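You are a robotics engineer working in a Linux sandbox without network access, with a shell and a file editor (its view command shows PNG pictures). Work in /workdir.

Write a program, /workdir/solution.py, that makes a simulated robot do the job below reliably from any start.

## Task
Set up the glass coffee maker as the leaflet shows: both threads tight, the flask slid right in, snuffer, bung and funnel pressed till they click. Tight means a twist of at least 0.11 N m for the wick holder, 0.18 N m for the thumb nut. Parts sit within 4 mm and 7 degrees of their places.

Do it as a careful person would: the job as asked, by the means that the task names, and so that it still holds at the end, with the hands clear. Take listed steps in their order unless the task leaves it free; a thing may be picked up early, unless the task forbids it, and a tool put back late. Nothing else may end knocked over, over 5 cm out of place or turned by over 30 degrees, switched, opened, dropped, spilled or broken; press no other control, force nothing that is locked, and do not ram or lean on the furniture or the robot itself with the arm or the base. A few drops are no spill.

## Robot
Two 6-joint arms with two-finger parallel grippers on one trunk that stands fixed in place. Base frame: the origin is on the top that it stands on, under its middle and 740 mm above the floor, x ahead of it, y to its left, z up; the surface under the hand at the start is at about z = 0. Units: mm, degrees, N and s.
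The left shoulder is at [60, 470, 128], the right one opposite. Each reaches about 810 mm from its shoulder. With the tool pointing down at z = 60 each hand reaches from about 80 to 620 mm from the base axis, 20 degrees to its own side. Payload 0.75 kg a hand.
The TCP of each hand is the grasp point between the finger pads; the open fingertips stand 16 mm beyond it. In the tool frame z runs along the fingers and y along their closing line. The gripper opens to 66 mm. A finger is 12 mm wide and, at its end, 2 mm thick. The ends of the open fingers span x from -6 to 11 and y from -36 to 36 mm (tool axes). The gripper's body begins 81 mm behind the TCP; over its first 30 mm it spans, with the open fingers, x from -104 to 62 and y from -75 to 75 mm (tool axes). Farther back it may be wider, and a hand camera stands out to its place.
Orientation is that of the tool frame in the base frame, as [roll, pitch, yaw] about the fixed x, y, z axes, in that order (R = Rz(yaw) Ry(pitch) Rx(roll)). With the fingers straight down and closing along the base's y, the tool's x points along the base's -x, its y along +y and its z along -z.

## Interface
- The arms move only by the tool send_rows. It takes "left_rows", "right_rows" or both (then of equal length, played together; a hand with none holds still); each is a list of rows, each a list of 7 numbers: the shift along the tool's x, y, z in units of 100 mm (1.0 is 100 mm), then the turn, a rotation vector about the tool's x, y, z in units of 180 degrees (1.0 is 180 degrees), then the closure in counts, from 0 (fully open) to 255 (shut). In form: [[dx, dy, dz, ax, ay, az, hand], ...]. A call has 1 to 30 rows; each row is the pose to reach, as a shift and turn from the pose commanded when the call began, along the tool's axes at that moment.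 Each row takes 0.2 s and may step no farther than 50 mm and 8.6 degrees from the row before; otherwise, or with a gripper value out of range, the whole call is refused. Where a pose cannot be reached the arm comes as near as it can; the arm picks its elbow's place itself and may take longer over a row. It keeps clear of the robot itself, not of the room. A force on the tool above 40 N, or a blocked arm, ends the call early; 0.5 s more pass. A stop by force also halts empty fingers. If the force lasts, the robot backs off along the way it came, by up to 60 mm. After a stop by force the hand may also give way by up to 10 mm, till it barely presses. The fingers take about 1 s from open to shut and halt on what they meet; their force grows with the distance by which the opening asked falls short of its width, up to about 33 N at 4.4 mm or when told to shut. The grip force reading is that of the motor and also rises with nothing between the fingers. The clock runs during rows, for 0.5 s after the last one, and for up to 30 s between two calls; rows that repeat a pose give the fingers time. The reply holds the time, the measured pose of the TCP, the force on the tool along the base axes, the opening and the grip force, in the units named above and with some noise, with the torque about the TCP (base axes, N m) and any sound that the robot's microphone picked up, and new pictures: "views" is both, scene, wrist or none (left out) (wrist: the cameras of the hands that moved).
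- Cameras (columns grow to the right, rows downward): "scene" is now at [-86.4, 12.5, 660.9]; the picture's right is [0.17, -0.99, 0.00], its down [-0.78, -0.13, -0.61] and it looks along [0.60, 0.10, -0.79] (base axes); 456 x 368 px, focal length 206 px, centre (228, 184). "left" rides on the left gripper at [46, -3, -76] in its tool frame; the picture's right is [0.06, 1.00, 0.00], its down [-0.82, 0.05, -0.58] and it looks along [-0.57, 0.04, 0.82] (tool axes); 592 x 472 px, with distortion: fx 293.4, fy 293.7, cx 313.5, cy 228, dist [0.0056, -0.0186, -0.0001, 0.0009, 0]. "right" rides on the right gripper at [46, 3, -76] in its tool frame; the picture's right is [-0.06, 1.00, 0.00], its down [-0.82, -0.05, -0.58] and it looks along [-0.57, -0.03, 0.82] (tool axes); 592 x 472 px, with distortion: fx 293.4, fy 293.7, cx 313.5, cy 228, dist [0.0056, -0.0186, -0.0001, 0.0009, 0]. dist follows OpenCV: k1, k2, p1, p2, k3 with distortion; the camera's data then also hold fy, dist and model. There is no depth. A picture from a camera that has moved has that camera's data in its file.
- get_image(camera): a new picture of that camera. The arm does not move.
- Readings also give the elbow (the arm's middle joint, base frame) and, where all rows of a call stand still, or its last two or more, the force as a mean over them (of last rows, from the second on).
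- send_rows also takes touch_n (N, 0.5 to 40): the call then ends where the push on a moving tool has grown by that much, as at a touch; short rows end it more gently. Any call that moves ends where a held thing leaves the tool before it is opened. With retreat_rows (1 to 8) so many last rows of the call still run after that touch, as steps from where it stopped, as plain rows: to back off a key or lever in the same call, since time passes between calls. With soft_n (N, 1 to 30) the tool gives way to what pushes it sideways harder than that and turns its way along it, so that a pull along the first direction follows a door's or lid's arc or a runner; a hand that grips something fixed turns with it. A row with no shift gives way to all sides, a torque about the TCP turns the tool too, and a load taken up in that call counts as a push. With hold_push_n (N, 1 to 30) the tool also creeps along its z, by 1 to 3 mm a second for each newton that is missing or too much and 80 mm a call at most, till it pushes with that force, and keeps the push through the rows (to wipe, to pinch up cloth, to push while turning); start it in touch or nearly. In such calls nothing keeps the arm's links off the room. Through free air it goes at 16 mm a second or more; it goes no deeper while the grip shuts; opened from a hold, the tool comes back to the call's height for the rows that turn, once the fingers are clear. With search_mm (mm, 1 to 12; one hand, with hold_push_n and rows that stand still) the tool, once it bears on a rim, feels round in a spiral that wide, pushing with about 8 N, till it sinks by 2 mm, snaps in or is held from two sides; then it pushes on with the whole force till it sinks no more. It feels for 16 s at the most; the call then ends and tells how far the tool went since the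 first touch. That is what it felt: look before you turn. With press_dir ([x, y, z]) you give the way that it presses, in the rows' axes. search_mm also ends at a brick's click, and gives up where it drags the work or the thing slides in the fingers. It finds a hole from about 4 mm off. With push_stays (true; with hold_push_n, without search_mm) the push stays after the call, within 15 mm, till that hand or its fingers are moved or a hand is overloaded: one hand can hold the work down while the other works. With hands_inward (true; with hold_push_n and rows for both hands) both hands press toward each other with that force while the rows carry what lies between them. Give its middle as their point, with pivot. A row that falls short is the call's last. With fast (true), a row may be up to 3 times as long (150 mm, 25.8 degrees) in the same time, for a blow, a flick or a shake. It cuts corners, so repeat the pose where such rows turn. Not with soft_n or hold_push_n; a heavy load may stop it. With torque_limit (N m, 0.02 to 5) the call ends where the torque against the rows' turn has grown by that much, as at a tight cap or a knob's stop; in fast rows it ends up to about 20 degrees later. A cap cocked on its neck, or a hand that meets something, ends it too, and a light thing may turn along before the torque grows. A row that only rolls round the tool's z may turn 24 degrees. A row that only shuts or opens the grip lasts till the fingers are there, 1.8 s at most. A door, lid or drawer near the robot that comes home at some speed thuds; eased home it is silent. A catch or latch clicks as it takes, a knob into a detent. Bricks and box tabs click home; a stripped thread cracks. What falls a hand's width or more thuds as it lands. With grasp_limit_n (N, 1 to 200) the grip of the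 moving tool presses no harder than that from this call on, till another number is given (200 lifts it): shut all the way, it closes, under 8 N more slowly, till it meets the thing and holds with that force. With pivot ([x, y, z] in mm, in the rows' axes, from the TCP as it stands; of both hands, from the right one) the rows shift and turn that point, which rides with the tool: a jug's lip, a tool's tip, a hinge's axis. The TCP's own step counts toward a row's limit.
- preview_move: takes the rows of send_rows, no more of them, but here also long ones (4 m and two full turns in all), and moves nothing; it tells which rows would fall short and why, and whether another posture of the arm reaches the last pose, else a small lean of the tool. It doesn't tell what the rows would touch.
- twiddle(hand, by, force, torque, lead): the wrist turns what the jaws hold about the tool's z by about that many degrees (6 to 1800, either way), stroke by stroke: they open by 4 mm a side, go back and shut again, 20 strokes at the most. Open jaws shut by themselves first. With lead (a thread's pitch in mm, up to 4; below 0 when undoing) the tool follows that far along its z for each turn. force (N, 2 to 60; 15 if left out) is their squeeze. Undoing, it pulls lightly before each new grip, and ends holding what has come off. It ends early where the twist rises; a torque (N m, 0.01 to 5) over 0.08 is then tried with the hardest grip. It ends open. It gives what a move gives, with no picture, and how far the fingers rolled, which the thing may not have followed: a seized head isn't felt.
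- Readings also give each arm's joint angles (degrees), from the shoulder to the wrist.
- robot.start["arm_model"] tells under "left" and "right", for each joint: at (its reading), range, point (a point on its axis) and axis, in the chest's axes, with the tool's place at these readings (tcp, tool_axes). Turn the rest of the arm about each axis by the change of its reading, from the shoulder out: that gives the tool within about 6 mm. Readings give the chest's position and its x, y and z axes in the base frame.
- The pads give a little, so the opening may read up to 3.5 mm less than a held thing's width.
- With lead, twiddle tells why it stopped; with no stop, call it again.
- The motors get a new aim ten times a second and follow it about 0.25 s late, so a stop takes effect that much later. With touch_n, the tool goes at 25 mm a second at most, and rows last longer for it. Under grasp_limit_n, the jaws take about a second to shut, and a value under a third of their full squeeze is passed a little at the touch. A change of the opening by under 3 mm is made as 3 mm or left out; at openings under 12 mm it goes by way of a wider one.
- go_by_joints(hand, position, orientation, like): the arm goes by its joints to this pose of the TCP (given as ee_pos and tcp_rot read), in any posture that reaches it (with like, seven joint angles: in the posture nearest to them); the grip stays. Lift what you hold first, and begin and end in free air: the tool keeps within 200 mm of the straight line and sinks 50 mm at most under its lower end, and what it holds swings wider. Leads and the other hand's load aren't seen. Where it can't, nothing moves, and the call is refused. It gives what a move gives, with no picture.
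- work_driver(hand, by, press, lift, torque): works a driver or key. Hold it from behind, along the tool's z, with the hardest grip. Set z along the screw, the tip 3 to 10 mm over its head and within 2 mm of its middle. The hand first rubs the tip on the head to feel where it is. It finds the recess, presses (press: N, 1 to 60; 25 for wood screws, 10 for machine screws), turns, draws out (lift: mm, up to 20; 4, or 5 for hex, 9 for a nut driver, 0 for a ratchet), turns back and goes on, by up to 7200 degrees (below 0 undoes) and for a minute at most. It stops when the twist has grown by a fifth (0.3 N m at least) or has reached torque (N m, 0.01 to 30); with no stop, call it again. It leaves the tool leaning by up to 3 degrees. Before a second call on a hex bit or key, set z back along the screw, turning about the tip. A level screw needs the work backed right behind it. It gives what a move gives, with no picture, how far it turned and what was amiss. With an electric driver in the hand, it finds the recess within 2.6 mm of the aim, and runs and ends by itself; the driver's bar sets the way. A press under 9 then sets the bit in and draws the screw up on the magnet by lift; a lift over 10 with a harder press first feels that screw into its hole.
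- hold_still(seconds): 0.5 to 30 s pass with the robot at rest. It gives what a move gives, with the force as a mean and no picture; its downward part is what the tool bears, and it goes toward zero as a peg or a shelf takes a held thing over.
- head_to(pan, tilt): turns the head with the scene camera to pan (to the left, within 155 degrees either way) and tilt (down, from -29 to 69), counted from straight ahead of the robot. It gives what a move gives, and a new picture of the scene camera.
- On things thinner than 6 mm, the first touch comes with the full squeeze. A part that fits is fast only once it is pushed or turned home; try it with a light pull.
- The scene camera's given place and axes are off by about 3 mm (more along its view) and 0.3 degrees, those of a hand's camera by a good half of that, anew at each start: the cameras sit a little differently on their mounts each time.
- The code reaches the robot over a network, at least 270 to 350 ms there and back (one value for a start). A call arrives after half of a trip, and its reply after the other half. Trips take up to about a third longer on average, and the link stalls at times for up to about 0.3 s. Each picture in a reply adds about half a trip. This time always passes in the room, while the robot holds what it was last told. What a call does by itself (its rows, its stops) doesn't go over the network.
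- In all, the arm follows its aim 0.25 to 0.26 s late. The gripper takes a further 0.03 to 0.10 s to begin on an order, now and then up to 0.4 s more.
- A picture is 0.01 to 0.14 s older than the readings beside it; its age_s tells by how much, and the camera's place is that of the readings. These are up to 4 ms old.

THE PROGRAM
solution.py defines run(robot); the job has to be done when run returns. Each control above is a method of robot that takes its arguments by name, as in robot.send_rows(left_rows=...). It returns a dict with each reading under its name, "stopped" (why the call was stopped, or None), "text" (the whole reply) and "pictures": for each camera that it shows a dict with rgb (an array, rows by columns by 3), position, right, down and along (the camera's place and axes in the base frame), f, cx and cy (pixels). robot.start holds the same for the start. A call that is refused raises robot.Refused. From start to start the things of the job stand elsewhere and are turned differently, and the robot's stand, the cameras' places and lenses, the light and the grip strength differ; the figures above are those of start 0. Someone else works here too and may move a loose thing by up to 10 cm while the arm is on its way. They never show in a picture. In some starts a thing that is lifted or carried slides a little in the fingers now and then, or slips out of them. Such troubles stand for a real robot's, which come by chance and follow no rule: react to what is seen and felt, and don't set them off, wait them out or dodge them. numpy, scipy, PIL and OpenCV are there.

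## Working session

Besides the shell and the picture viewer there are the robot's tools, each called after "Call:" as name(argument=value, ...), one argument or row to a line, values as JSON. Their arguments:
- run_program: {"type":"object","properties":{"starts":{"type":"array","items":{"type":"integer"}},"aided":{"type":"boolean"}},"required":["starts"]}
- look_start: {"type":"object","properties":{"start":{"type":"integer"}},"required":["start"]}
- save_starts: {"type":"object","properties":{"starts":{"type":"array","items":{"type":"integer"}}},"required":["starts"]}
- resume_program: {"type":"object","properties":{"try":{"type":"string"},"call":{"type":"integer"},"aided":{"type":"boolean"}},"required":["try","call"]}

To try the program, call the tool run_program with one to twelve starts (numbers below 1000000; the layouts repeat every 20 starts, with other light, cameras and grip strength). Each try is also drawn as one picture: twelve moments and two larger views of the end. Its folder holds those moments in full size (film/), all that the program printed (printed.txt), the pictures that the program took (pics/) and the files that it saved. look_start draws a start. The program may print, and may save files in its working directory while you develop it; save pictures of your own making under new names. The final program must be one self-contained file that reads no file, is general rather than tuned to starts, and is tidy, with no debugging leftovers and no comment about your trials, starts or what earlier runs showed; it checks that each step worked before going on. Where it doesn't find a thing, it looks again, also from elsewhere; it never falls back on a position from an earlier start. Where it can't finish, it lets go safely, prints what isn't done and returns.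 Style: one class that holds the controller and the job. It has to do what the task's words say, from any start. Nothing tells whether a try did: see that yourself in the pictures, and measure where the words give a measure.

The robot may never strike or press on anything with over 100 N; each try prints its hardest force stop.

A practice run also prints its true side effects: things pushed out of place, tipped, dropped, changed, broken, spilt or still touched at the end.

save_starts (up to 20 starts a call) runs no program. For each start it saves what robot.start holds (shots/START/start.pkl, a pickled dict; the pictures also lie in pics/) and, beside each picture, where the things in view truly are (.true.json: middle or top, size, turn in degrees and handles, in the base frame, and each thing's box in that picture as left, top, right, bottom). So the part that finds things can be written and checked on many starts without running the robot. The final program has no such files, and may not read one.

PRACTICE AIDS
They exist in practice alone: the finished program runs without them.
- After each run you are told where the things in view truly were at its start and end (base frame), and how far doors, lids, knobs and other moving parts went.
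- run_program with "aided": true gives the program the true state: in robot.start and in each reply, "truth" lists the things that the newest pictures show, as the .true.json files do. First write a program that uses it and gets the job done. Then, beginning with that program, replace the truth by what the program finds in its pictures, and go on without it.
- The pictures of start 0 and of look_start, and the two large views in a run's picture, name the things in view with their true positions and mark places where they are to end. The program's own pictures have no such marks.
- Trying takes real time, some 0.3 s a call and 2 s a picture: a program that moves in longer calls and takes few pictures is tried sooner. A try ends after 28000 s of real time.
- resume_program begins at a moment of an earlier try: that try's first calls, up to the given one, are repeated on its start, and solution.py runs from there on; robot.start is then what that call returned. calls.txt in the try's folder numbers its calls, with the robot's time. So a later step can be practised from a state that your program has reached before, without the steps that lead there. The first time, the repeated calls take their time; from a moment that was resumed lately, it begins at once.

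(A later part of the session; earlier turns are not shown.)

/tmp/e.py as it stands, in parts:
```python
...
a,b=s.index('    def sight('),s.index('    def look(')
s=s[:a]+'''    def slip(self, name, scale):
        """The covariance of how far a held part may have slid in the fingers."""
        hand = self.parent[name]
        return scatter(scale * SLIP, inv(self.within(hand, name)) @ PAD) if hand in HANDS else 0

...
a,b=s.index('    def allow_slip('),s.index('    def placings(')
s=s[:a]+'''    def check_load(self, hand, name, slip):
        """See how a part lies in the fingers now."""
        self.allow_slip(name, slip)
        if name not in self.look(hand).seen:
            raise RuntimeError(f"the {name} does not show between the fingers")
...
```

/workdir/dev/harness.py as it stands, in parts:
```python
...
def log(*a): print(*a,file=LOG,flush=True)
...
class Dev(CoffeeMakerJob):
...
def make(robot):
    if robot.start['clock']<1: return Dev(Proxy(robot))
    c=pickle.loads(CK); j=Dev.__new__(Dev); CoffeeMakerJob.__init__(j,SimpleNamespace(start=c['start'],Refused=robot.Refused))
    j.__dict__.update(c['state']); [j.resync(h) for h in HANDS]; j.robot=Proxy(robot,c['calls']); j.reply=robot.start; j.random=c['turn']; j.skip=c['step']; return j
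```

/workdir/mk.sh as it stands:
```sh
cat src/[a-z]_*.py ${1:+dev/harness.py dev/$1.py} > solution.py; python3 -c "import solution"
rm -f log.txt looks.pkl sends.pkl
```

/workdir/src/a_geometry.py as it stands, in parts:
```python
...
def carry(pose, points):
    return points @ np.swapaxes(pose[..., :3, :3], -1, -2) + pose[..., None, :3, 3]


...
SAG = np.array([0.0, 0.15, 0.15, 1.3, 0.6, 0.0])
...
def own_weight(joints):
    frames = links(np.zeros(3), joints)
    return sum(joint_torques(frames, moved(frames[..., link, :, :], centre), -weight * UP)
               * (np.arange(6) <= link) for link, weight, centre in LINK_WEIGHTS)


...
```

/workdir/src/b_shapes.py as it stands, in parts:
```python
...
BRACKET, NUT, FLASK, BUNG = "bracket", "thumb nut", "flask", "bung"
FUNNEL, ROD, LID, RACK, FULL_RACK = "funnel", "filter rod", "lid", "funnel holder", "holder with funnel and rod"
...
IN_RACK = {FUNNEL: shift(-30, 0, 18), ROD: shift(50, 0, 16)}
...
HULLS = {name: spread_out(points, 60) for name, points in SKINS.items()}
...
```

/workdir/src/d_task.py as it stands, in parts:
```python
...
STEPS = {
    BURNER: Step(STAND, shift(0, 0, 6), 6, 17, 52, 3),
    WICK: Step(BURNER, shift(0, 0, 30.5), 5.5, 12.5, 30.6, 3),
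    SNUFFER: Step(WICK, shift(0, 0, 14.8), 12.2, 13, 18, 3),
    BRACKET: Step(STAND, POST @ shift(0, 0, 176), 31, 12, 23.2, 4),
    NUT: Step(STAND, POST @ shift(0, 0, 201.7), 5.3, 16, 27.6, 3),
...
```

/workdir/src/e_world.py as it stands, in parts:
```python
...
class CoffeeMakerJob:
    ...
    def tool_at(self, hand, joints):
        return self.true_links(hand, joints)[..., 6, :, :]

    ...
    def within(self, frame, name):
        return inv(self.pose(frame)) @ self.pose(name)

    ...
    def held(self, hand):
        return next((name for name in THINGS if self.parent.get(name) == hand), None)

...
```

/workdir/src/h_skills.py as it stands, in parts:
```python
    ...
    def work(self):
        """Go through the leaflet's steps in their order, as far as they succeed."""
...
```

```bash
cd /workdir && cat dev/t39.py; python3 dev/t39.py 045 047 048 049 050 2>&1 | cut -c1-200; ls runs/050_start3; tail -30 runs/050_start3/printed.txt | cut -c1-200
```

```text
import re,glob,sys,numpy as np
for f in sorted(sum([glob.glob(f'runs/{r}_start*/log.txt') for r in sys.argv[1:]],[])):
    cur=None; ctx=''
    for l in open(f):
        m=re.match(r'=== install (.*) call',l)
        if m: cur=m.group(1)
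        elif l.startswith('==='): cur=None
        m=re.match(r'(\d+) LOOK \d+ (\w+) (.*)',l)
        if m: ctx=m.group(1)+' '+m.group(2)+' '+m.group(3)[-22:]
        if 'left the tool' in l: print(f[5:16],'DROP',cur,ctx,l[3:40])
        if cur and l.startswith('      '+cur) and 'mv[' in l and 'confirm' not in ctx and 'pick' not in ctx[-5:]:
            mv=np.array(re.search(r'mv\[(.*?)\]',l).group(1).split(),float)
            if np.abs(mv[:3]).max()>3.5 and cur!='funnel' or 'SLID' in l: print(f[5:16],ctx,re.sub(' +',' ',l.strip())[:135])
045_start13 113 left odule>/install/line_up burner ok n177 fit0.67 ev20 chi7 d245 mv[-1.2 3.6 -1.6 -0.6 -0.1 0.3] err[1. 3.3 0. ] tilt 0.4/1
045_start14 340 left odule>/install/line_up snuffer ok n69 fit0.58 ev14 chi6 d144 mv[-1.5 -4.1 0.7 0.7 1.3 -0.2] err[1.1 1.2 0.4] tilt 0.4/1
045_start17 292 right line_up/watch/peer snuffer ok n48 fit0.74 ev14 chi3 d172 mv[ 2. -4.3 0.7 0.7 -1.2 -0.1] err[ 2.7 1.4 -0.3] tilt 0.5/1
045_start17 308 right odule>/install/line_up snuffer ok n43 fit0.81 ev10 chi2 d181 mv[ 1.5 -4.4 1.9 0.2 -0.6 -0.1] err[3. 0.9 0.1] tilt 0.6/1
045_start17 313 right odule>/install/line_up snuffer ok n41 fit0.78 ev11 chi2 d183 mv[ 1.2 -3.7 1.7 0.3 -0.9 -0.1] err[3.4 0.8 0.6] tilt 0.6/1
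045_start3/ 271 left line_up/watch/peer snuffer ok n58 fit0.77 ev21 chi4 d174 mv[-4.7 -3. -0.2 1.2 0.7 -0.1] err[ 1.2 -0.1 0.5] tilt 0.7/2
045_start3/ 301 left odule>/install/line_up snuffer NO n60 fit0.45 ev5 chi16 d180 mv[-5.1 -3.1 0.1 0.8 -0.4 0.2] err[-0.1 -0.1 1.6] tilt 0.5/1
045_start3/ 309 left _code/<module>/install snuffer ok n56 fit0.68 ev5 chi5 d184 mv[-4.2 -2.1 0.2 1.3 0.5 0.1] err[ 1.5 -0.1 0. ] tilt 1.1/1
045_start3/ 913 left seek/overlook/peer flask NO n196 fit0.22 ev-5 chi6 d506 mv[-4.8 0.8 0.4 0.1 0.7 0. ] err[133.7 -61.9 23.6] tilt 0.1/92
045_start5/ 25 left line_up/watch/peer burner ok n215 fit0.63 ev23 chi8 d227 mv[ 3.9 0.9 -0.9 -0.5 -0.6 -0.3] err[ 3.2 -1.2 -0. ] tilt 1.2/1
045_start5/ 748 left _code/<module>/install filter rod ok n336 fit0.58 ev23 chi2 d181 mv[-4. -0.1 -0.4 0. 2. -0. ] err[ 2.5 1.2 -0.6] tilt 1.8/1
049_start11 515 scene install/pick/seek bung ok n61 fit0.83 ev29 chi0 d783 mv[ 3.3 0.5 -5.6 -0. 1. 0.2] err[ 1.6 2. -0. ] tilt 0.2/0
049_start12 200 left line_up/watch/peer snuffer ok n47 fit0.66 ev16 chi3 d228 mv[ 6.9 0.8 0.6 -1.4 -0.9 0.3] err[10.1 -1.2 0.2] tilt 1.1/1
049_start12 205 left install/insert/line_up snuffer ok n45 fit0.66 ev9 chi1 d235 mv[ 4.1 0.8 0.9 -0.6 -0.4 -0. ] err[10.3 -1.1 0.3] tilt 0.4/0
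049_start12 219 left module>/install/insert snuffer ok n43 fit0.70 ev6 chi1 d238 mv[ 5.1 0.9 1.9 -0.7 -0.6 0.1] err[10.3 -1.2 -0.3] tilt 0.4/1
049_start12 DROP thumb nut 288 right nstall/pick/check_load ~ stopped in row 6 (right hand): the 
049_start12 291 scene install/pick/seek thumb nut NO n69 fit0.15 ev-16 chi6 d902 mv[ 29.1 -31. -51.9 -0. -0.2 -0.4] err[68.3 36.3 -0.5] tilt 0.0/180
049_start12 328 right seek/overlook/peer thumb nut NO n72 fit0.14 ev-23 chi3 d528 mv[ 0.3 3.7 3.2 -0.5 -0.3 0.2] err[68.3 36.3 -0.5] tilt 0.0/180
049_start14 29 left line_up/watch/peer burner ok n215 fit0.61 ev24 chi5 d232 mv[-4. -2.1 -1.5 0.2 -0.2 -0. ] err[ 2.8 0.6 -0.4] tilt 0.1/1
049_start14 36 left install/insert/line_up burner ok n200 fit0.65 ev22 chi5 d242 mv[-3.6 -1.4 -1.6 0.9 0.4 -0.2] err[ 2.6 1.2 -0.3] tilt 0.3/1
049_start16 27 right le>/install/check_load burner ok n377 fit0.55 ev30 chi5 d115 mv[-0.3 -0.3 -4.8 -0.9 0.9 -0. ] err[ 4.6 1. -0.1] tilt 1.1/2
049_start17 548 scene install/pick/seek bung NO n60 fit0.21 ev-15 chi0 d677 mv[ 1.6 -0.9 -6.1 -0.2 -0.2 0. ] err[-1. 89.7 0.1] tilt 0.1/0
049_start18 198 left line_up/watch/peer snuffer ok n54 fit0.73 ev20 chi7 d178 mv[ 4.4 -1.6 0.4 0.9 -1. -0.7] err[1. 0.1 0.1] tilt 1.7/1
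049_start18 707 left le>/install/check_load filter rod ok n239 fit0.55 ev19 chi4 d175 mv[ 4.4 -1.8 -2.9 -1.6 -3.6 -0. ] err[0.4 0.7 1.1] tilt 3.4/1
049_start5/ 29 left line_up/watch/peer burner ok n231 fit0.69 ev22 chi9 d231 mv[-0.3 -4.9 -2.5 -1. 0.1 0. ] err[ 2.3 -1.1 0.5] tilt 0.3/1
049_start5/ 37 left install/insert/line_up burner ok n227 fit0.67 ev22 chi6 d245 mv[-0.6 -4. -3.2 -0.7 0.2 0. ] err[ 2.6 -0. -0.3] tilt 0.6/0
049_start9/ 28 left line_up/watch/peer burner ok n182 fit0.66 ev12 chi11 d185 mv[-0.9 8.6 -1.2 -0.1 -0.2 -0.9] err[ 3.6 -1.3 3. ] tilt 0.5/1
049_start9/ 28 left line_up/watch/peer burner ok n180 fit0.58 ev12 chi9 d183 mv[ 0.2 7.8 -0.4 0.6 -0.2 -0.9] err[ 3.9 -1.4 3.1] tilt 0.7/1
049_start9/ 80 left line_up/watch/peer wick holder ok n163 fit0.68 ev21 chi5 d143 mv[ 0.3 3.7 -0.7 -0.7 -0.8 -0. ] err[ 4. -1.5 0.6] tilt 0.5/0
049_start9/ 287 left line_up/watch/peer snuffer ok n59 fit0.73 ev32 chi2 d228 mv[ 4.8 2. 0.4 0.4 -1.3 -0.2] err[ 3. -0.4 -0.3] tilt 0.4/1
049_start9/ 292 left install/insert/line_up snuffer ok n57 fit0.71 ev18 chi1 d233 mv[ 4.1 1.7 0.9 0.2 -0.4 -0.2] err[2.7 0.2 0.2] tilt 0.1/0
049_start9/ 310 left _code/<module>/install snuffer ok n65 fit0.82 ev25 chi2 d238 mv[ 4.4 2. 1.4 -0.3 0.8 -0.3] err[ 3.6 -0.7 0.7] tilt 0.3/0
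050_start10 404 left _code/<module>/install snuffer ok n64 fit0.66 ev26 chi3 d239 mv[-3.7 1.1 1. 1.1 -1.9 -0.1] err[-3.4 1.2 0.6] tilt 1.6/0
050_start10 915 left _code/<module>/install bung ok n359 fit0.82 ev45 chi3 d129 mv[-0.6 4. 1.2 -0.2 0.3 0. ] err[-2. 1.5 0.5] tilt 0.4/0
050_start10 931 left nstall/pick/check_load funnel ok n274 fit0.40 ev16 chi3 d247 mv[-20. -12.3 2.5 -3.2 5.5 -0.6] SLID3 err[-0.8 -0.1 -1. ] tilt 6.0/5
050_start10 940 left install/insert/line_up funnel ok n273 fit0.46 ev14 chi1 d246 mv[-2. -1. 0.3 -0.4 0.7 -0.1] SLID1 err[-1.4 0.8 0.4] tilt 0.8/0
050_start12 218 left module>/install/insert snuffer ok n39 fit0.72 ev10 chi1 d239 mv[ 4. 1.4 1.9 -0.1 -0.3 -0.1] err[10.3 -0.9 0.4] tilt 0.1/0
050_start12 222 left _code/<module>/install snuffer ok n62 fit0.74 ev20 chi1 d239 mv[ 4.3 1.2 1. -0.2 0. -0.1] err[ 9.8 -2.3 0.1] tilt 0.3/0
050_start12 610 left install/insert/line_up funnel ok n246 fit0.53 ev8 chi0 d252 mv[-1.9 0.5 0.1 0.2 0.5 -0. ] SLID3 err[ 9.4 -2.5 0.2] tilt 0.8/1
050_start12 681 right line_up/watch/peer filter rod ok n340 fit0.65 ev22 chi13 d151 mv[ 3.7 2.9 -0. 0.4 -2.3 0.1] err[ 7.8 0.4 -0.7] tilt 2.2/2
050_start14 18 scene install/pick/seek burner NO n90 fit0.08 ev-17 chi0 d780 mv[-5.6 3.4 8.3 -0.1 0.5 -0.1] err[-81.8 -57.1 0.1] tilt 0.1/0
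050_start14 18 scene install/pick/seek burner ok n39 fit0.89 ev36 chi0 d784 mv[ 0.3 0.4 3.7 -1. 0.7 -0.4] err[-4.5 -0.3 2.5] tilt 137.2/0
050_start14 590 left nstall/pick/check_load funnel ok n209 fit0.38 ev2 chi3 d254 mv[ 5.7 3.7 2.7 0.8 -1.5 0.3] SLID1 err[ 1. -1.9 -0.4] tilt 1.7/5
050_start14 592 left le>/install/check_load funnel ok n211 fit0.40 ev9 chi2 d257 mv[10.3 5.3 -1.1 1.9 -3. -0.9] SLID3 err[ 2.7 -0.8 -1.3] tilt 3.5/3
050_start14 637 left module>/install/insert funnel ok n198 fit0.42 ev8 chi2 d259 mv[-3.4 7.1 0.7 2.1 0.8 -0.3] SLID1 err[ 2.2 0.2 -0. ] tilt 2.1/2
050_start15 41 left install/insert/line_up burner ok n190 fit0.63 ev31 chi5 d308 mv[-7.5 0.6 -1.1 0. -0.1 0.1] err[0.7 3. 0.3] tilt 0.6/1
050_start15 256 left line_up/watch/peer snuffer ok n81 fit0.60 ev23 chi2 d186 mv[ 3.6 -0.2 -0.5 -0. 1.2 0.1] err[0.1 1.5 0.9] tilt 0.1/1
050_start15 275 left module>/install/insert snuffer ok n91 fit0.66 ev29 chi3 d180 mv[ 6.2 -0. -0.1 0.5 -1.3 0.2] err[ 0.6 1. -0.2] tilt 0.6/1
050_start15 279 left _code/<module>/install snuffer ok n84 fit0.64 ev29 chi2 d180 mv[ 5.4 0.2 -0.2 0. 0.4 -0.1] err[0.9 1.4 0.8] tilt 0.2/0
050_start15 572 right _code/<module>/install flask ok n400 fit0.54 ev26 chi1 d240 mv[-0.1 -3.8 0.7 -1.6 -0.2 0.1] err[-0.9 1.3 0.6] tilt 1.4/0
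050_start15 639 right nstall/pick/check_load funnel ok n217 fit0.48 ev4 chi5 d243 mv[-0.4 -6.3 2.6 -2. 0.5 -0.3] SLID1 err[-0.1 -0.7 -0.2] tilt 2.1/4
050_start15 641 right le>/install/check_load funnel ok n245 fit0.57 ev17 chi6 d247 mv[ 5.7 -7.9 -1. -2.3 -1.9 -0.6] SLID1 err[ 1.2 0.9 -1.5] tilt 3.7/4
050_start16 216 left module>/install/insert snuffer ok n40 fit0.79 ev7 chi1 d148 mv[-0.3 -0.3 -2.6 -3.7 1.1 0. ] SLID3 err[ 4.7 0.2 -1.9] tilt 3.6/1
050_start16 580 left nstall/pick/check_load funnel ok n214 fit0.47 ev3 chi3 d256 mv[ 4.9 18.4 1.1 5. -1.4 -0.2] SLID3 err[-0.3 2.3 -1.6] tilt 5.3/4
050_start16 593 right line_up/watch/peer funnel ok n278 fit0.44 ev4 chi5 d139 mv[-9.5 -0. 0.7 0.6 3. -0.7] SLID1 err[ 2.4 -1.5 -1.2] tilt 3.7/2
050_start16 599 right install/insert/line_up funnel ok n287 fit0.49 ev4 chi3 d143 mv[-7.9 -1. -0.6 0.3 2.6 -0.2] SLID1 err[ 3.5 -1.9 -0.5] tilt 2.4/2
050_start16 602 left install/insert/line_up funnel ok n224 fit0.51 ev9 chi4 d258 mv[ 6.6 -5.1 -0.3 -1.9 -2.5 0.8] SLID1 err[ 2.3 1.3 -1.5] tilt 3.3/3
050_start17 203 right line_up/watch/peer snuffer ok n27 fit0.78 ev9 chi0 d181 mv[-0.4 0.5 -0.5 -2.9 3.9 -0. ] SLID3 err[ 3.3 0.5 -0.2] tilt 4.9/1
050_start17 608 right nstall/pick/check_load funnel ok n237 fit0.50 ev15 chi3 d256 mv[-0.5 3. 0.4 1.6 0.3 -0.7] SLID1 err[ 5.6 0.3 -1. ] tilt 1.7/2
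050_start17 684 left line_up/watch/peer filter rod ok n333 fit0.63 ev20 chi14 d151 mv[ 1. 4.9 1.3 2. -0. -0.1] err[ 4.4 -0.6 -0.4] tilt 0.9/0
050_start2/ 38 left install/insert/line_up burner ok n183 fit0.62 ev19 chi13 d248 mv[-1.5 -3.9 -1.3 -0.2 0.8 -0.6] err[7.7 0.2 0.2] tilt 0.6/1
050_start2/ 46 left install/insert/line_up burner ok n190 fit0.61 ev19 chi6 d246 mv[-0.8 -4.3 -1.5 -0.4 0.7 -0.4] err[7.2 0.1 0. ] tilt 0.1/0
050_start2/ 74 right nstall/pick/check_load wick holder ok n274 fit0.71 ev33 chi5 d112 mv[-0.1 -0.1 -5. 0.1 0.4 -0. ] err[6.8 0. 1. ] tilt 0.4/0
050_start2/ DROP bracket 242 right nstall/pick/check_load ~ stopped in row 8 (right hand): the 
050_start3/ 218 left install/insert/line_up snuffer ok n44 fit0.68 ev3 chi2 d184 mv[ 2.8 -3. 0.8 2. 1.9 0.1] SLID3 err[2.2 0. 1.2] tilt 2.5/2
050_start3/ 234 left module>/install/insert snuffer ok n53 fit0.77 ev7 chi1 d148 mv[-0.9 -2.4 -1. -5.7 -1.6 0. ] SLID3 err[ 2. -0.9 -1.5] tilt 6.3/1
050_start3/ 509 left install/insert/line_up flask ok n339 fit0.62 ev28 chi8 d205 mv[-0. 0.3 -5.6 0.3 0. -0. ] SLID1 err[ 2. -0.2 0.1] tilt 0.2/0
050_start3/ DROP funnel 682 right install/pick/confirm ~ stopped in row 5 (right hand): the 
050_start4/ 45 scene install/pick/seek burner ok n72 fit0.74 ev24 chi1 d900 mv[ 12.7 -2.9 -14.6 1. 0.6 0.2] err[2.5 2.2 0.1] tilt 0.2/0
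050_start4/ 67 right install/insert/line_up burner ok n333 fit0.67 ev29 chi8 d190 mv[-1.2 3.7 -1.1 0.5 0.6 0.2] err[ 1.6 1.7 -0.3] tilt 0.4/0
050_start4/ 231 left line_up/watch/peer snuffer ok n66 fit0.83 ev21 chi7 d137 mv[ 4.2 0.9 -0. -0.6 -0.2 0.2] err[2.4 1.1 0. ] tilt 1.6/2
050_start4/ 251 left module>/install/insert snuffer ok n64 fit0.55 ev16 chi7 d154 mv[ 4.2 2.7 2.9 -1. -1.2 0.3] err[ 2.3 0.9 -0.1] tilt 1.0/0
050_start4/ 331 right le>/install/check_load thumb nut ok n163 fit0.68 ev22 chi11 d110 mv[ 0.1 0.2 -3.6 0.9 0. -0.1] err[ 2.2 2.8 -1.5] tilt 0.6/1
050_start7/ 79 left nstall/pick/check_load wick holder ok n270 fit0.62 ev16 chi16 d115 mv[-0.4 0.2 -9.2 0.7 -1. -0.1] err[3.7 1.3 2.2] tilt 1.1/1
050_start7/ DROP wick holder 79 left nstall/pick/check_load ~ stopped in row 15 (left hand): the 
calls.txt
ck_13.pkl
ck_173.pkl
ck_184.pkl
ck_2.pkl
ck_240.pkl
ck_294.pkl
ck_336.pkl
ck_481.pkl
ck_54.pkl
ck_612.pkl
ck_665.pkl
ck_675.pkl
ck_691.pkl
ck_700.pkl
ck_711.pkl
ck_735.pkl
ck_741.pkl
ck_748.pkl
ck_752.pkl
ck_758.pkl
ck_762.pkl
ck_768.pkl
ck_8.pkl
ck_96.pkl
film
film.png
log.txt
looks.pkl
pics
printed.txt
sends.pkl
solution.py
burn@13 wick@54 screw@96 [184] install (snuffer): the snuffer is not where it was
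snuf@173 brac@240 thum@294 screw@336 flas@478 bung@612 push_in@665 [691] install (funnel): the funnel slipped out of the fingers
[700] install (funnel): the funnel is not where it was
[708] install (funnel): the funnel is not where it was
[732] install (funnel): the fingers missed the funnel
[741] install (funnel): the funnel is not where it was
[748] install (funnel): the funnel is not where it was
[752] install (funnel): the funnel is not where it was
[758] install (funnel): the funnel is not where it was
[762] install (funnel): the funnel is not where it was
[768] install (funnel): the funnel is not where it was
funn@675 Not done: install (funnel), push_in (flask), install (filter rod), install (lid)
end t1744 wall 1534 cpu 217
```

```bash
cd /workdir && W=260 ./lg 050_start7 76 82 "lost|stand|burner|flask|funnel|filter|lid|bung|thumb|snuffer|bracket"; W=260 ./lg 050_start2 240 245 "lost|stand|burner|flask|funnel|filter|lid|bung|thumb|snuffer|wick"; W=260 ./lg 049_start12 286 290 "lost|stand|burner|flask|funnel|filter|lid|bung|snuffer|wick|bracket"; W=260 ./lg 050_start3 688 692 "lost|stand|burner|flask|filter|lid|bung|thumb|snuffer|wick|bracket"; grep -l "left the tool" runs/*/log.txt
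```

```text
76 t194 install/pick/feed/inch l n2 p[372.2 17.7 20.5] F[ 1. -1.7 1.6] T[ 0.01 0.07 -0.06] g55.1
77 t195 install/pick/shut_on/grip l n1 p[371.9 18.1 19.8] F[-2. 3. 1.5] T[-0.09 -0.01 -0.07] g29.6
78 t198 install/pick/glide l n10 p[372.2 18. 63.5] F[-1.2 0.4 0.1] T[ 0. 0.04 -0.04] g29.2
79 LOOK 18 left install/pick/check_load
 wick holder ok n270 fit0.62 ev16 chi16 d115 mv[-0.4 0.2 -9.2 0.7 -1. -0.1] err[3.7 1.3 2.2] tilt 1.1/1
80 t207 install l n30 p[293.5 38.1 82.4] F[ 2.8 -6.8 -0.6] T[-0.01 0.01 -0.04] g29.2
81 t211 install l n19 p[211.8 34.4 94.5] F[ 0.8 -2.1 -0.4] T[0.05 0.02 0. ] g0.0 
 ~ stopped in row 15 (left hand): the held thing left the tool; the commanded pose is now the measured one
!!! the wick holder slipped out of the fingers ['step', 'install', 'go_to_best', 'go_to_best', 'follow', 'drive', 'send', 'send', 'mind_load']
=== install wick holder call 81 t211 wall 232 cpu 43
82 t218 pick/seek/park l n29 p[455.7 396.9 405.9] F[-0.1 -1.1 -0.8] T[0.05 0.02 0.03] g0.0
 went left chart[-10. 400. 280. 0. 0. 20.] cost 1 cpu 0.2
240 t490 install/pick/shut_on/grip r n1 p[ 118.2 -324.6 20.9] F[0.4 1.3 4.4] T[0.02 0.04 0.02] g16.8
241 t493 install/pick/glide r n10 p[ 117.8 -324.4 65.6] F[-0.2 -0.5 0.6] T[-0.03 0.01 -0.02] g16.8
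242 LOOK 51 right install/pick/check_load
 bracket ok n185 fit0.58 ev14 chi6 d108 mv[-0.4 1.3 1.9 2.3 1.3 -0.5] err[7. 0.2 1. ] tilt 2.2/0 yaw 0.3
243 t498 install/set_down r n19 p[ 212.4 -215.9 68.5] F[ 0.6 0.5 -0.4] T[-0.08 0.01 0.03] g0.0 
 ~ stopped in row 8 (right hand): the held thing left the tool; the commanded pose is now the measured one
!!! the bracket slipped out of the fingers ['step', 'install', 'set_down', 'go_to_best', 'go_to_best', 'follow', 'drive', 'send', 'send', 'mind_load']
=== install bracket call 243 t498 wall 466 cpu 71
244 t504 pick/seek/park r n22 p[ 378. -414.5 404.4] F[-1.7 0.1 -1.8] T[-0.01 -0.02 0.01] g0.0
 went right chart[ 10. 330. 280. 0. 0. 20.] cost 0 cpu 0.0
245 LOOK 52 scene install/pick/seek
 bracket NO n86 fit0.36 ev-15 chi0 d748 mv[-0.4 -0.3 -0.3 0.1 0.2 0.2] err[42.9 30. 0.7] tilt 1.0/0 yaw -11.0
 bracket ok n84 fit0.76 ev21 chi0 d751 mv[-0.1 -1.3 -1.3 -0.3 0.1 0.4] err[ 6.6 0.4 -0. ] tilt 0.0/0 yaw 1.0
286 t582 install/pick/shut_on/grip r n1 p[ 275.8 -398.6 23.6] F[-0.7 0.4 2. ] T[ 0.02 -0.04 -0.06] g26.2
287 t585 install/pick/glide r n10 p[ 276.3 -397.7 64.5] F[ 0.8 -0.4 -0.6] T[-0.06 0. -0.06] g26.2
288 LOOK 61 right install/pick/check_load
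 thumb nut ok n196 fit0.48 ev18 chi1 d108 mv[-0. 0.9 1.5 1.9 -0.2 -0.1] err[ 8.1 -1.9 1.6] tilt 1.8/0
289 t588 install r n30 p[ 284.9 -362. 89.7] F[ 0.9 0.6 -0.1] T[-0.02 0.04 0. ] g0.0 
 ~ stopped in row 6 (right hand): the held thing left the tool; the commanded pose is now the measured one
!!! the thumb nut slipped out of the fingers ['step', 'install', 'go_to_best', 'go_to_best', 'follow', 'drive', 'send', 'send', 'mind_load']
=== install thumb nut call 289 t588 wall 508 cpu 66
290 t594 pick/seek/park r n24 p[ 446.7 -399.7 402.3] F[-2.6 -0.3 -3. ] T[ 0.02 -0.05 0.02] g0.0
 went right chart[ 10. 400. 280. 0. 0. 20.] cost 1 cpu 0.0
688 t1506 install/pick/feed/inch r n2 p[ 60.1 149.7 231.1] F[ 0.6 -0.1 1.4] T[-0.01 0.03 0.01] g25.9
689 t1508 pick/shut_on/settle/inch r n2 p[ 60.2 150.6 231.3] F[0. 4.3 2.3] T[-0.09 0.01 -0.02] g25.9
690 t1509 install/pick/shut_on/grip r n1 p[ 60.1 150.7 231.3] F[-0.1 4.7 2.5] T[-0.17 0.03 -0.02] g5.4
691 t1511 install/pick/glide r n20 p[ 60.3 151.7 263.2] F[0.7 0.9 0.4] T[-0.06 -0.03 0.03] g0.0 
 ~ stopped in row 5 (right hand): the held thing left the tool; the commanded pose is now the measured one
!!! the funnel slipped out of the fingers ['step', 'install', 'pick', 'glide', 'drive', 'send', 'send', 'mind_load']
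=== install funnel call 691 t1511 wall 1371 cpu 182
692 t1518 pick/seek/park r n30 p[ 385.2 -409.5 410.8] F[-1. 0.4 -2.7] T[ 0.01 -0.04 -0.03] g0.0
runs/049_start12/log.txt
runs/050_start2/log.txt
runs/050_start3/log.txt
runs/050_start7/log.txt
```

```bash
cd /workdir && cat > dev/m3.py <<'E'

class Dropper(Dev):
    """opens the fingers once per part while it is carried low, to test the recovery"""
    def send(self,hand,orders,**o):
        name=self.held(hand)
        if name in self.todrop and len(orders)>6:
            tools=self.tool_at(hand,orders+SAG*own_weight(orders))
            low=carry(tools@self.within(hand,name),HULLS[name])[...,2].min(1)-(18 if name in IN_RACK else 0)
            travel='follow' in [f.name for f in traceback.extract_stack()[-4:]]
            ok=np.flatnonzero((low>25)&(low<(45 if name in (FLASK,FUNNEL) else 75))); ok=ok[(ok<25)&(ok>0)]
            if len(ok) and (travel or name in IN_RACK or self.dice.random()<0.15):
                k=self.dice.choice(ok); self.todrop.remove(name); P=self.robot; raw=P.robot; wide=round(255*(1-min(self.gap[hand]+10,66)/66))
                class Once:
                    def send_rows(s,**a):
                        rows=[list(r) for r in a[hand+'_rows'][:k+5]]
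                        for r in rows[k-1:]: r[6]=wide
                        raw.send_rows(**{hand+'_rows':rows}); P.calls+=1
                        r=dict(raw.send_rows(**{hand+'_rows':[[0,0,0,0,0,0,255]]})); r['stopped']='test drop'; P.robot=raw
                        log(f'!!! TEST DROP {name} from {low[k]:.0f}'); return r
                P.robot=Once()
        return Dev.send(self,hand,orders,**o)
    def screw(self,name):
        if SCREW: Dev.screw(self,name)
SCREW=False
def run(robot):
    j=make(robot); j.__class__=Dropper
    j.dice=np.random.default_rng(int(abs(sum(robot.start['left_ee_pos']))*10))
    j.todrop=set() if robot.start['clock']>1 else {n for n in STEPS if j.dice.random()<(0.3 if n in (FLASK,FUNNEL) else 0.6)}
    print('drops',[n[:4] for n in STEPS if n in j.todrop])
    try: j.work()
    except SystemExit: pass
    except RuntimeError as e: print(e)
    except Exception: print(traceback.format_exc(limit=-2))
    print(f'end t{j.robot.clock:.0f} wall {time.time()-T0:.0f} cpu {time.process_time():.0f}')
E
sh mk.sh m1
```

```text
(no output)
```

Call:
run_program(
  starts=[0,3,7,1,5,6,8,9,11,18,19,14],
  aided=true,
)

```text
start 0: the program ran to its end; ended at 2133 s after 1065 calls; force stops 0; side effects: none; picture: runs/051_start0/film.png
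truly, at the start (base frame, mm): coffee maker stand middle [453.0, 55.0, 104.0], turned 81.0 degrees; spirit burner middle [502.0, -86.0, 18.0], turned 71.0 degrees; flask bracket middle [481.0, -243.0, 10.0], turned 75.0 degrees; coffee flask middle [527.0, 266.0, 63.0], turned 58.0 degrees; filter rod middle [384.0, 361.0, 75.0], turned 69.0 degrees; funnel lid middle [590.0, 402.0, 17.0], turned 74.0 degrees; wick holder middle [579.0, -5.0, 14.0], turned 120.0 degrees; snuffer cap middle [588.0, -217.0, 9.0], turned 84.0 degrees; thumb nut middle [452.0, -352.0, 12.0], turned 68.0 degrees; rubber bung middle [569.0, 77.0, 12.0], turned 67.0 degrees; glass funnel middle [355.0, 286.0, 127.0], turned 69.0 degrees; leaflet middle [174.0, -92.0, 133.0], turned 92.0 degrees; funnel holder middle [362.0, 315.0, 65.0], turned 69.0 degrees
truly, at the end (base frame, mm): coffee maker stand middle [452.0, 52.0, 104.0], turned 78.0 degrees; spirit burner middle [456.0, 66.0, 24.0], turned 75.0 degrees; flask bracket middle [450.0, 41.0, 186.0], turned 77.0 degrees; coffee flask middle [456.0, 67.0, 139.0], turned 105.0 degrees; filter rod middle [384.0, 361.0, 75.0], turned 69.0 degrees; funnel lid middle [590.0, 402.0, 17.0], turned 74.0 degrees; wick holder middle [456.0, 66.0, 47.0], turned 52.0 degrees; snuffer cap middle [456.0, 66.0, 58.0], turned -116.0 degrees; thumb nut middle [440.0, -3.0, 207.0], turned -165.0 degrees; rubber bung middle [569.0, 77.0, 12.0], turned 67.0 degrees; glass funnel middle [355.0, 286.0, 127.0], turned 69.0 degrees; funnel holder middle [362.0, 315.0, 65.0], turned 69.0 degrees
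burn@11 wick@107 screw@182 snuf@381 brac@465 thum@520 screw@562 [1001] install (flask): the flask is not where it was
flas@995 [1061] install (bung): no clear way for the left arm
[1061] install (bung): no clear way for the left arm
[1061] install (bung): no clear way for the left arm
[1062] install (bung): no clear way for the left arm
[1062] install (bung): no clear way for the left arm
[1063] install (bung): no clear way for the left arm
[1064] install (bung): no clear way for the left arm
[1064] install (bung): no clear way for the left arm
[1064] install (bung): no clear way for the left arm
[1064] install (bung): no clear way for the left arm
[1064] install (bung): no clear way for the left arm
[1064] install (bung): no clear way for the left arm
bung@1060 Not done: install (bung), push_in (flask), install (funnel), install (filter rod), install (lid)
end t2133 wall 2062 cpu 327

start 3: the program ran to its end; ended at 1761 s after 810 calls; force stops 0; side effects: none; picture: runs/051_start3/film.png
truly, at the start (base frame, mm): coffee maker stand middle [216.0, -45.0, 104.0], turned 115.0 degrees; spirit burner middle [346.0, -193.0, 18.0], turned 116.0 degrees; flask bracket middle [227.0, -281.0, 10.0], turned 87.0 degrees; coffee flask middle [287.0, 195.0, 63.0], turned 103.0 degrees; filter rod middle [69.0, 225.0, 75.0], turned 109.0 degrees; funnel lid middle [219.0, 372.0, 17.0], turned 122.0 degrees; wick holder middle [356.0, -92.0, 14.0], turned 65.0 degrees; snuffer cap middle [292.0, -339.0, 9.0], turned 91.0 degrees; thumb nut middle [304.0, -394.0, 12.0], turned 92.0 degrees; rubber bung middle [348.0, 106.0, 12.0], turned 98.0 degrees; glass funnel middle [96.0, 150.0, 127.0], turned 109.0 degrees
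truly, at the end (base frame, mm): coffee maker stand middle [220.0, -47.0, 104.0], turned 113.0 degrees; spirit burner middle [214.0, -32.0, 24.0], turned 149.0 degrees; flask bracket middle [224.0, -57.0, 186.0], turned 112.0 degrees; coffee flask middle [215.0, -33.0, 139.0], turned 72.0 degrees; filter rod middle [215.0, -32.0, 249.0], turned -175.0 degrees; funnel lid middle [215.0, -33.0, 328.0], turned -17.0 degrees; thumb nut middle [242.0, -99.0, 207.0], turned -92.0 degrees; rubber bung middle [215.0, -33.0, 201.0], turned 121.0 degrees; glass funnel middle [215.0, -33.0, 209.0], turned 63.0 degrees
burn@13 wick@53 screw@94 snuf@174 [241] install (bracket): the bracket slipped out of the fingers
brac@226 thum@304 screw@354 flas@499 bung@558 funn@619 filt@694 lid@761 The coffee maker is set up.
end t1761 wall 1722 cpu 235

start 7: the program ran to its end; ended at 1871 s after 928 calls; force stops 0; side effects: none; picture: runs/051_start7/film.png
truly, at the start (base frame, mm): coffee maker stand middle [148.0, 30.0, 104.0], turned 95.0 degrees; spirit burner middle [302.0, -220.0, 18.0], turned 62.0 degrees; flask bracket middle [97.0, -297.0, 10.0], turned 108.0 degrees; coffee flask middle [292.0, 222.0, 63.0], turned 105.0 degrees; filter rod middle [102.0, 282.0, 75.0], turned 120.0 degrees; funnel lid middle [291.0, 359.0, 17.0], turned 95.0 degrees; wick holder middle [372.0, 19.0, 14.0], turned 65.0 degrees; snuffer cap middle [387.0, -231.0, 9.0], turned 76.0 degrees; thumb nut middle [307.0, -339.0, 12.0], turned 99.0 degrees; rubber bung middle [308.0, 27.0, 12.0], turned 69.0 degrees; glass funnel middle [142.0, 212.0, 127.0], turned 120.0 degrees; funnel holder middle [124.0, 236.0, 65.0], turned 120.0 degrees
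truly, at the end (base frame, mm): coffee maker stand middle [147.0, 30.0, 104.0], turned 90.0 degrees; spirit burner middle [147.0, 46.0, 24.0], turned 27.0 degrees; flask bracket middle [147.0, 19.0, 186.0], turned 89.0 degrees; coffee flask middle [148.0, 44.0, 139.0], turned 143.0 degrees; filter rod middle [148.0, 44.0, 249.0], turned -173.0 degrees; funnel lid middle [147.0, 45.0, 328.0], turned -55.0 degrees; wick holder middle [147.0, 46.0, 47.0], turned -131.0 degrees; thumb nut middle [146.0, -27.0, 207.0], turned 47.0 degrees; rubber bung middle [148.0, 44.0, 201.0], turned -176.0 degrees; glass funnel middle [148.0, 44.0, 209.0], turned -149.0 degrees
[23] install (burner): the right arm was stopped: stopped in row 6 (right hand): the held thing left the tool; the commanded pose is now the measured one
[24] install (burner): the burner slipped out of the fingers
burn@11 wick@75 screw@120 snuf@300 brac@345 thum@425 screw@469 flas@624 bung@683 funn@732 filt@815 lid@877 The coffee maker is set up.
end t1871 wall 1722 cpu 220

start 1: the program ran to its end; ended at 1584 s after 746 calls; force stops 0; side effects: none; picture: runs/051_start1/film.png
truly, at the start (base frame, mm): coffee maker stand middle [221.0, -12.0, 104.0], turned 94.0 degrees; spirit burner middle [297.0, -221.0, 18.0], turned 106.0 degrees; flask bracket middle [101.0, -177.0, 10.0], turned 104.0 degrees; coffee flask middle [233.0, 204.0, 63.0], turned 69.0 degrees; filter rod middle [100.0, 288.0, 75.0], turned 57.0 degrees; funnel lid middle [243.0, 323.0, 17.0], turned 119.0 degrees; wick holder middle [354.0, 8.0, 14.0], turned 67.0 degrees; snuffer cap middle [257.0, -321.0, 9.0], turned 61.0 degrees; thumb nut middle [168.0, -379.0, 12.0], turned 70.0 degrees; rubber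 bung middle [351.0, 95.0, 12.0], turned 110.0 degrees; glass funnel middle [56.0, 221.0, 127.0], turned 57.0 degrees; funnel holder middle [70.0, 248.0, 65.0], turned 57.0 degrees
truly, at the end (base frame, mm): coffee maker stand middle [222.0, -12.0, 104.0], turned 94.0 degrees; spirit burner middle [221.0, 3.0, 24.0], turned -93.0 degrees; flask bracket middle [223.0, -24.0, 186.0], turned 93.0 degrees; coffee flask middle [221.0, 2.0, 139.0], turned -79.0 degrees; filter rod middle [221.0, 2.0, 249.0], turned 147.0 degrees; funnel lid middle [221.0, 3.0, 328.0], turned -178.0 degrees; wick holder middle [221.0, 3.0, 46.0], turned 128.0 degrees; thumb nut middle [226.0, -69.0, 207.0], turned -77.0 degrees; rubber bung middle [221.0, 2.0, 201.0], turned 167.0 degrees; glass funnel middle [221.0, 2.0, 209.0], turned 165.0 degrees
burn@11 wick@52 screw@99 snuf@165 brac@211 thum@263 screw@310 flas@448 [512] install (bung): the bung is not where it was
bung@507 funn@564 filt@648 lid@708 The coffee maker is set up.
end t1584 wall 1595 cpu 211

start 5: the program ran to its end; ended at 1707 s after 768 calls; force stops 0; side effects: none; picture: runs/051_start5/film.png
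truly, at the start (base frame, mm): coffee maker stand middle [191.0, 31.0, 104.0], turned 77.0 degrees; spirit burner middle [157.0, -135.0, 18.0], turned 64.0 degrees; flask bracket middle [159.0, -255.0, 10.0], turned 65.0 degrees; coffee flask middle [337.0, 207.0, 63.0], turned 99.0 degrees; filter rod middle [172.0, 324.0, 75.0], turned 56.0 degrees; funnel lid middle [336.0, 353.0, 17.0], turned 65.0 degrees; wick holder middle [325.0, -195.0, 14.0], turned 65.0 degrees; snuffer cap middle [363.0, -261.0, 9.0], turned 90.0 degrees; thumb nut middle [235.0, -413.0, 12.0], turned 70.0 degrees; rubber bung middle [308.0, 14.0, 12.0], turned 84.0 degrees; glass funnel middle [127.0, 258.0, 127.0], turned 56.0 degrees; funnel holder middle [140.0, 285.0, 65.0], turned 56.0 degrees
truly, at the end (base frame, mm): coffee maker stand middle [189.0, 34.0, 104.0], turned 62.0 degrees; spirit burner middle [197.0, 48.0, 24.0], turned -131.0 degrees; flask bracket middle [185.0, 24.0, 186.0], turned 61.0 degrees; coffee flask middle [197.0, 46.0, 139.0], turned -40.0 degrees; filter rod middle [196.0, 46.0, 249.0], turned 93.0 degrees; funnel lid middle [197.0, 47.0, 328.0], turned -84.0 degrees; wick holder middle [197.0, 48.0, 46.0], turned 159.0 degrees; thumb nut middle [163.0, -16.0, 207.0], turned 122.0 degrees; rubber bung middle [197.0, 46.0, 201.0], turned 147.0 degrees; glass funnel middle [197.0, 46.0, 209.0], turned 131.0 degrees
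burn@11 wick@52 screw@102 snuf@168 brac@214 thum@271 screw@316 flas@475 bung@533 funn@588 filt@658 lid@718 push_in@757 The coffee maker is set up.
end t1707 wall 1665 cpu 233

start 6: the program ran to its end; ended at 1601 s after 757 calls; force stops 0; side effects: none; picture: runs/051_start6/film.png
truly, at the start (base frame, mm): coffee maker stand middle [156.0, -68.0, 104.0], turned 127.0 degrees; spirit burner middle [260.0, -230.0, 18.0], turned 84.0 degrees; flask bracket middle [167.0, -256.0, 10.0], turned 82.0 degrees; coffee flask middle [197.0, 163.0, 63.0], turned 64.0 degrees; filter rod middle [5.0, 223.0, 75.0], turned 109.0 degrees; funnel lid middle [214.0, 284.0, 17.0], turned 59.0 degrees; wick holder middle [300.0, -105.0, 14.0], turned 100.0 degrees; snuffer cap middle [239.0, -339.0, 9.0], turned 102.0 degrees; thumb nut middle [274.0, -389.0, 12.0], turned 60.0 degrees; rubber bung middle [317.0, -17.0, 12.0], turned 81.0 degrees; glass funnel middle [32.0, 148.0, 127.0], turned 109.0 degrees
truly, at the end (base frame, mm): coffee maker stand middle [157.0, -68.0, 104.0], turned 127.0 degrees; spirit burner middle [148.0, -56.0, 24.0], turned 170.0 degrees; flask bracket middle [165.0, -77.0, 186.0], turned 126.0 degrees; coffee flask middle [150.0, -57.0, 139.0], turned 89.0 degrees; filter rod middle [151.0, -56.0, 249.0], turned -141.0 degrees; funnel lid middle [151.0, -56.0, 328.0], turned -63.0 degrees; thumb nut middle [192.0, -114.0, 207.0], turned 1.0 degrees; rubber bung middle [150.0, -57.0, 201.0], turned 63.0 degrees; glass funnel middle [150.0, -57.0, 209.0], turned -174.0 degrees
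burn@13 wick@56 screw@99 snuf@187 brac@239 thum@289 screw@330 flas@476 bung@533 funn@578 filt@659 lid@716 The coffee maker is set up.
end t1601 wall 1683 cpu 224

start 8: the program ran to its end; ended at 1606 s after 736 calls; force stops 0; side effects: none; picture: runs/051_start8/film.png
truly, at the start (base frame, mm): coffee maker stand middle [161.0, -62.0, 104.0], turned 97.0 degrees; spirit burner middle [297.0, -263.0, 18.0], turned 88.0 degrees; flask bracket middle [83.0, -257.0, 10.0], turned 119.0 degrees; coffee flask middle [177.0, 122.0, 63.0], turned 79.0 degrees; filter rod middle [63.0, 293.0, 75.0], turned 90.0 degrees; funnel lid middle [268.0, 313.0, 17.0], turned 114.0 degrees; wick holder middle [230.0, -251.0, 14.0], turned 93.0 degrees; snuffer cap middle [186.0, -210.0, 9.0], turned 109.0 degrees; thumb nut middle [329.0, -404.0, 12.0], turned 73.0 degrees; rubber bung middle [290.0, 71.0, 12.0], turned 97.0 degrees; glass funnel middle [63.0, 213.0, 127.0], turned 90.0 degrees
truly, at the end (base frame, mm): coffee maker stand middle [161.0, -63.0, 104.0], turned 96.0 degrees; spirit burner middle [159.0, -49.0, 24.0], turned 136.0 degrees; flask bracket middle [162.0, -75.0, 186.0], turned 96.0 degrees; coffee flask middle [160.0, -49.0, 139.0], turned -115.0 degrees; filter rod middle [160.0, -51.0, 251.0], turned -159.0 degrees; funnel lid middle [160.0, -50.0, 329.0], turned 159.0 degrees; thumb nut middle [167.0, -120.0, 207.0], turned -170.0 degrees; rubber bung middle [160.0, -49.0, 201.0], turned 86.0 degrees; glass funnel middle [160.0, -50.0, 211.0], turned -161.0 degrees
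burn@13 wick@55 screw@96 snuf@169 brac@212 thum@265 screw@313 flas@458 bung@515 funn@562 filt@634 lid@694 The coffee maker is set up.
end t1606 wall 1659 cpu 217

start 9: the program ran to its end; ended at 1546 s after 724 calls; force stops 0; side effects: none; picture: runs/051_start9/film.png
truly, at the start (base frame, mm): coffee maker stand middle [201.0, -10.0, 104.0], turned 83.0 degrees; spirit burner middle [309.0, -216.0, 18.0], turned 76.0 degrees; flask bracket middle [193.0, -228.0, 10.0], turned 71.0 degrees; coffee flask middle [231.0, 193.0, 63.0], turned 110.0 degrees; filter rod middle [34.0, 308.0, 75.0], turned 109.0 degrees; funnel lid middle [360.0, 212.0, 17.0], turned 86.0 degrees; wick holder middle [346.0, -16.0, 14.0], turned 82.0 degrees; snuffer cap middle [369.0, -272.0, 9.0], turned 96.0 degrees; thumb nut middle [175.0, -351.0, 12.0], turned 92.0 degrees; rubber bung middle [341.0, 62.0, 12.0], turned 70.0 degrees; glass funnel middle [60.0, 233.0, 127.0], turned 109.0 degrees; funnel holder middle [46.0, 260.0, 65.0], turned 109.0 degrees
truly, at the end (base frame, mm): coffee maker stand middle [201.0, -11.0, 104.0], turned 82.0 degrees; spirit burner middle [203.0, 5.0, 24.0], turned 137.0 degrees; flask bracket middle [200.0, -22.0, 186.0], turned 81.0 degrees; coffee flask middle [203.0, 3.0, 139.0], turned 140.0 degrees; filter rod middle [203.0, 2.0, 249.0], turned 52.0 degrees; funnel lid middle [203.0, 2.0, 328.0], turned 134.0 degrees; thumb nut middle [193.0, -67.0, 207.0], turned 154.0 degrees; rubber bung middle [203.0, 3.0, 201.0], turned 84.0 degrees; glass funnel middle [203.0, 3.0, 209.0], turned -139.0 degrees
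burn@13 wick@53 screw@97 snuf@171 [224] install (bracket): the bracket is not where it was
brac@219 thum@275 screw@315 flas@455 bung@511 funn@557 filt@627 lid@684 The coffee maker is set up.
end t1545 wall 1610 cpu 225

start 11: the program ran to its end; ended at 1620 s after 746 calls; force stops 0; side effects: none; picture: runs/051_start11/film.png
truly, at the start (base frame, mm): coffee maker stand middle [150.0, -14.0, 104.0], turned 68.0 degrees; spirit burner middle [344.0, -192.0, 18.0], turned 89.0 degrees; flask bracket middle [228.0, -227.0, 10.0], turned 90.0 degrees; coffee flask middle [237.0, 208.0, 63.0], turned 114.0 degrees; filter rod middle [21.0, 271.0, 75.0], turned 122.0 degrees; funnel lid middle [177.0, 331.0, 17.0], turned 96.0 degrees; wick holder middle [347.0, -103.0, 14.0], turned 100.0 degrees; snuffer cap middle [366.0, -291.0, 9.0], turned 75.0 degrees; thumb nut middle [363.0, -340.0, 12.0], turned 57.0 degrees; rubber bung middle [331.0, 33.0, 12.0], turned 104.0 degrees; glass funnel middle [64.0, 203.0, 127.0], turned 122.0 degrees; funnel holder middle [45.0, 227.0, 65.0], turned 122.0 degrees
truly, at the end (base frame, mm): coffee maker stand middle [149.0, -14.0, 104.0], turned 67.0 degrees; spirit burner middle [156.0, 0.0, 24.0], turned 35.0 degrees; flask bracket middle [145.0, -25.0, 186.0], turned 67.0 degrees; coffee flask middle [155.0, -2.0, 139.0], turned 160.0 degrees; filter rod middle [154.0, -1.0, 249.0], turned 71.0 degrees; funnel lid middle [155.0, -2.0, 328.0], turned 118.0 degrees; thumb nut middle [127.0, -67.0, 207.0], turned -30.0 degrees; rubber bung middle [155.0, -2.0, 201.0], turned 91.0 degrees; glass funnel middle [155.0, -2.0, 209.0], turned -133.0 degrees
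burn@11 wick@52 screw@94 snuf@176 brac@220 thum@279 screw@320 flas@467 bung@524 funn@573 filt@651 [708] install (lid): the lid is not where it was
lid@704 The coffee maker is set up.
end t1620 wall 1605 cpu 201

start 18: the program ran to its end; ended at 1555 s after 735 calls; force stops 0; side effects: none; picture: runs/051_start18/film.png
truly, at the start (base frame, mm): coffee maker stand middle [166.0, -20.0, 104.0], turned 110.0 degrees; spirit burner middle [371.0, -196.0, 18.0], turned 89.0 degrees; flask bracket middle [194.0, -303.0, 10.0], turned 107.0 degrees; coffee flask middle [345.0, 201.0, 63.0], turned 105.0 degrees; filter rod middle [97.0, 255.0, 75.0], turned 59.0 degrees; funnel lid middle [300.0, 319.0, 17.0], turned 119.0 degrees; wick holder middle [303.0, -113.0, 14.0], turned 99.0 degrees; snuffer cap middle [354.0, -319.0, 9.0], turned 117.0 degrees; thumb nut middle [233.0, -414.0, 12.0], turned 126.0 degrees; rubber bung middle [317.0, 12.0, 12.0], turned 65.0 degrees; glass funnel middle [56.0, 186.0, 127.0], turned 59.0 degrees
truly, at the end (base frame, mm): coffee maker stand middle [166.0, -20.0, 104.0], turned 110.0 degrees; spirit burner middle [161.0, -5.0, 24.0], turned 175.0 degrees; flask bracket middle [171.0, -30.0, 186.0], turned 109.0 degrees; coffee flask middle [163.0, -6.0, 139.0], turned 151.0 degrees; filter rod middle [163.0, -5.0, 249.0], turned 115.0 degrees; funnel lid middle [163.0, -5.0, 328.0], turned -22.0 degrees; wick holder middle [161.0, -5.0, 46.0], turned -27.0 degrees; thumb nut middle [186.0, -73.0, 207.0], turned 49.0 degrees; rubber bung middle [163.0, -6.0, 201.0], turned 87.0 degrees; glass funnel middle [163.0, -6.0, 209.0], turned 101.0 degrees
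burn@11 wick@51 screw@89 snuf@172 brac@222 thum@274 screw@317 flas@455 bung@512 funn@561 filt@638 lid@692 The coffee maker is set up.
end t1555 wall 1599 cpu 205

start 19: the program ran to its end; ended at 1716 s after 810 calls; force stops 0; side effects: none; picture: runs/051_start19/film.png
truly, at the start (base frame, mm): coffee maker stand middle [151.0, -50.0, 104.0], turned 72.0 degrees; spirit burner middle [259.0, -195.0, 18.0], turned 115.0 degrees; flask bracket middle [59.0, -242.0, 10.0], turned 59.0 degrees; coffee flask middle [265.0, 195.0, 63.0], turned 66.0 degrees; filter rod middle [35.0, 252.0, 75.0], turned 67.0 degrees; funnel lid middle [182.0, 334.0, 17.0], turned 98.0 degrees; wick holder middle [287.0, -87.0, 14.0], turned 100.0 degrees; snuffer cap middle [162.0, -279.0, 9.0], turned 126.0 degrees; thumb nut middle [164.0, -360.0, 12.0], turned 89.0 degrees; rubber bung middle [276.0, 89.0, 12.0], turned 91.0 degrees; glass funnel middle [3.0, 178.0, 127.0], turned 67.0 degrees
truly, at the end (base frame, mm): coffee maker stand middle [152.0, -50.0, 104.0], turned 71.0 degrees; spirit burner middle [157.0, -35.0, 24.0], turned 79.0 degrees; flask bracket middle [148.0, -61.0, 186.0], turned 71.0 degrees; coffee flask middle [156.0, -37.0, 139.0], turned 106.0 degrees; filter rod middle [157.0, -36.0, 249.0], turned 20.0 degrees; funnel lid middle [157.0, -37.0, 328.0], turned -38.0 degrees; wick holder middle [157.0, -35.0, 46.0], turned 136.0 degrees; thumb nut middle [134.0, -104.0, 207.0], turned 30.0 degrees; rubber bung middle [156.0, -37.0, 201.0], turned 12.0 degrees; glass funnel middle [156.0, -37.0, 209.0], turned 162.0 degrees
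burn@25 wick@75 screw@118 snuf@192 brac@238 thum@291 screw@332 flas@481 bung@539 funn@592 filt@710 lid@767 The coffee maker is set up.
end t1716 wall 1780 cpu 253

start 14: the program ran to its end; ended at 1480 s after 735 calls; force stops 0; side effects: none; picture: runs/051_start14/film.png
truly, at the start (base frame, mm): coffee maker stand middle [212.0, 1.0, 104.0], turned 69.0 degrees; spirit burner middle [279.0, -258.0, 18.0], turned 83.0 degrees; flask bracket middle [201.0, -305.0, 10.0], turned 92.0 degrees; coffee flask middle [238.0, 160.0, 63.0], turned 97.0 degrees; filter rod middle [17.0, 233.0, 75.0], turned 109.0 degrees; funnel lid middle [270.0, 288.0, 17.0], turned 60.0 degrees; wick holder middle [217.0, -180.0, 14.0], turned 73.0 degrees; snuffer cap middle [286.0, -169.0, 9.0], turned 69.0 degrees; thumb nut middle [303.0, -349.0, 12.0], turned 79.0 degrees; rubber bung middle [356.0, 39.0, 12.0], turned 88.0 degrees; glass funnel middle [43.0, 157.0, 127.0], turned 109.0 degrees
truly, at the end (base frame, mm): coffee maker stand middle [214.0, 0.0, 104.0], turned 66.0 degrees; spirit burner middle [221.0, 14.0, 24.0], turned 11.0 degrees; flask bracket middle [209.0, -10.0, 186.0], turned 66.0 degrees; coffee flask middle [220.0, 13.0, 139.0], turned 163.0 degrees; filter rod middle [220.0, 14.0, 249.0], turned 81.0 degrees; funnel lid middle [219.0, 13.0, 328.0], turned 123.0 degrees; thumb nut middle [191.0, -52.0, 207.0], turned 62.0 degrees; rubber bung middle [220.0, 13.0, 201.0], turned 126.0 degrees; glass funnel middle [220.0, 13.0, 209.0], turned -164.0 degrees
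[16] install (burner): the burner is not where it was
burn@11 wick@58 screw@100 snuf@182 brac@227 thum@275 screw@316 flas@465 bung@522 funn@568 filt@637 lid@694 The coffee maker is set up.
end t1479 wall 1431 cpu 179
```

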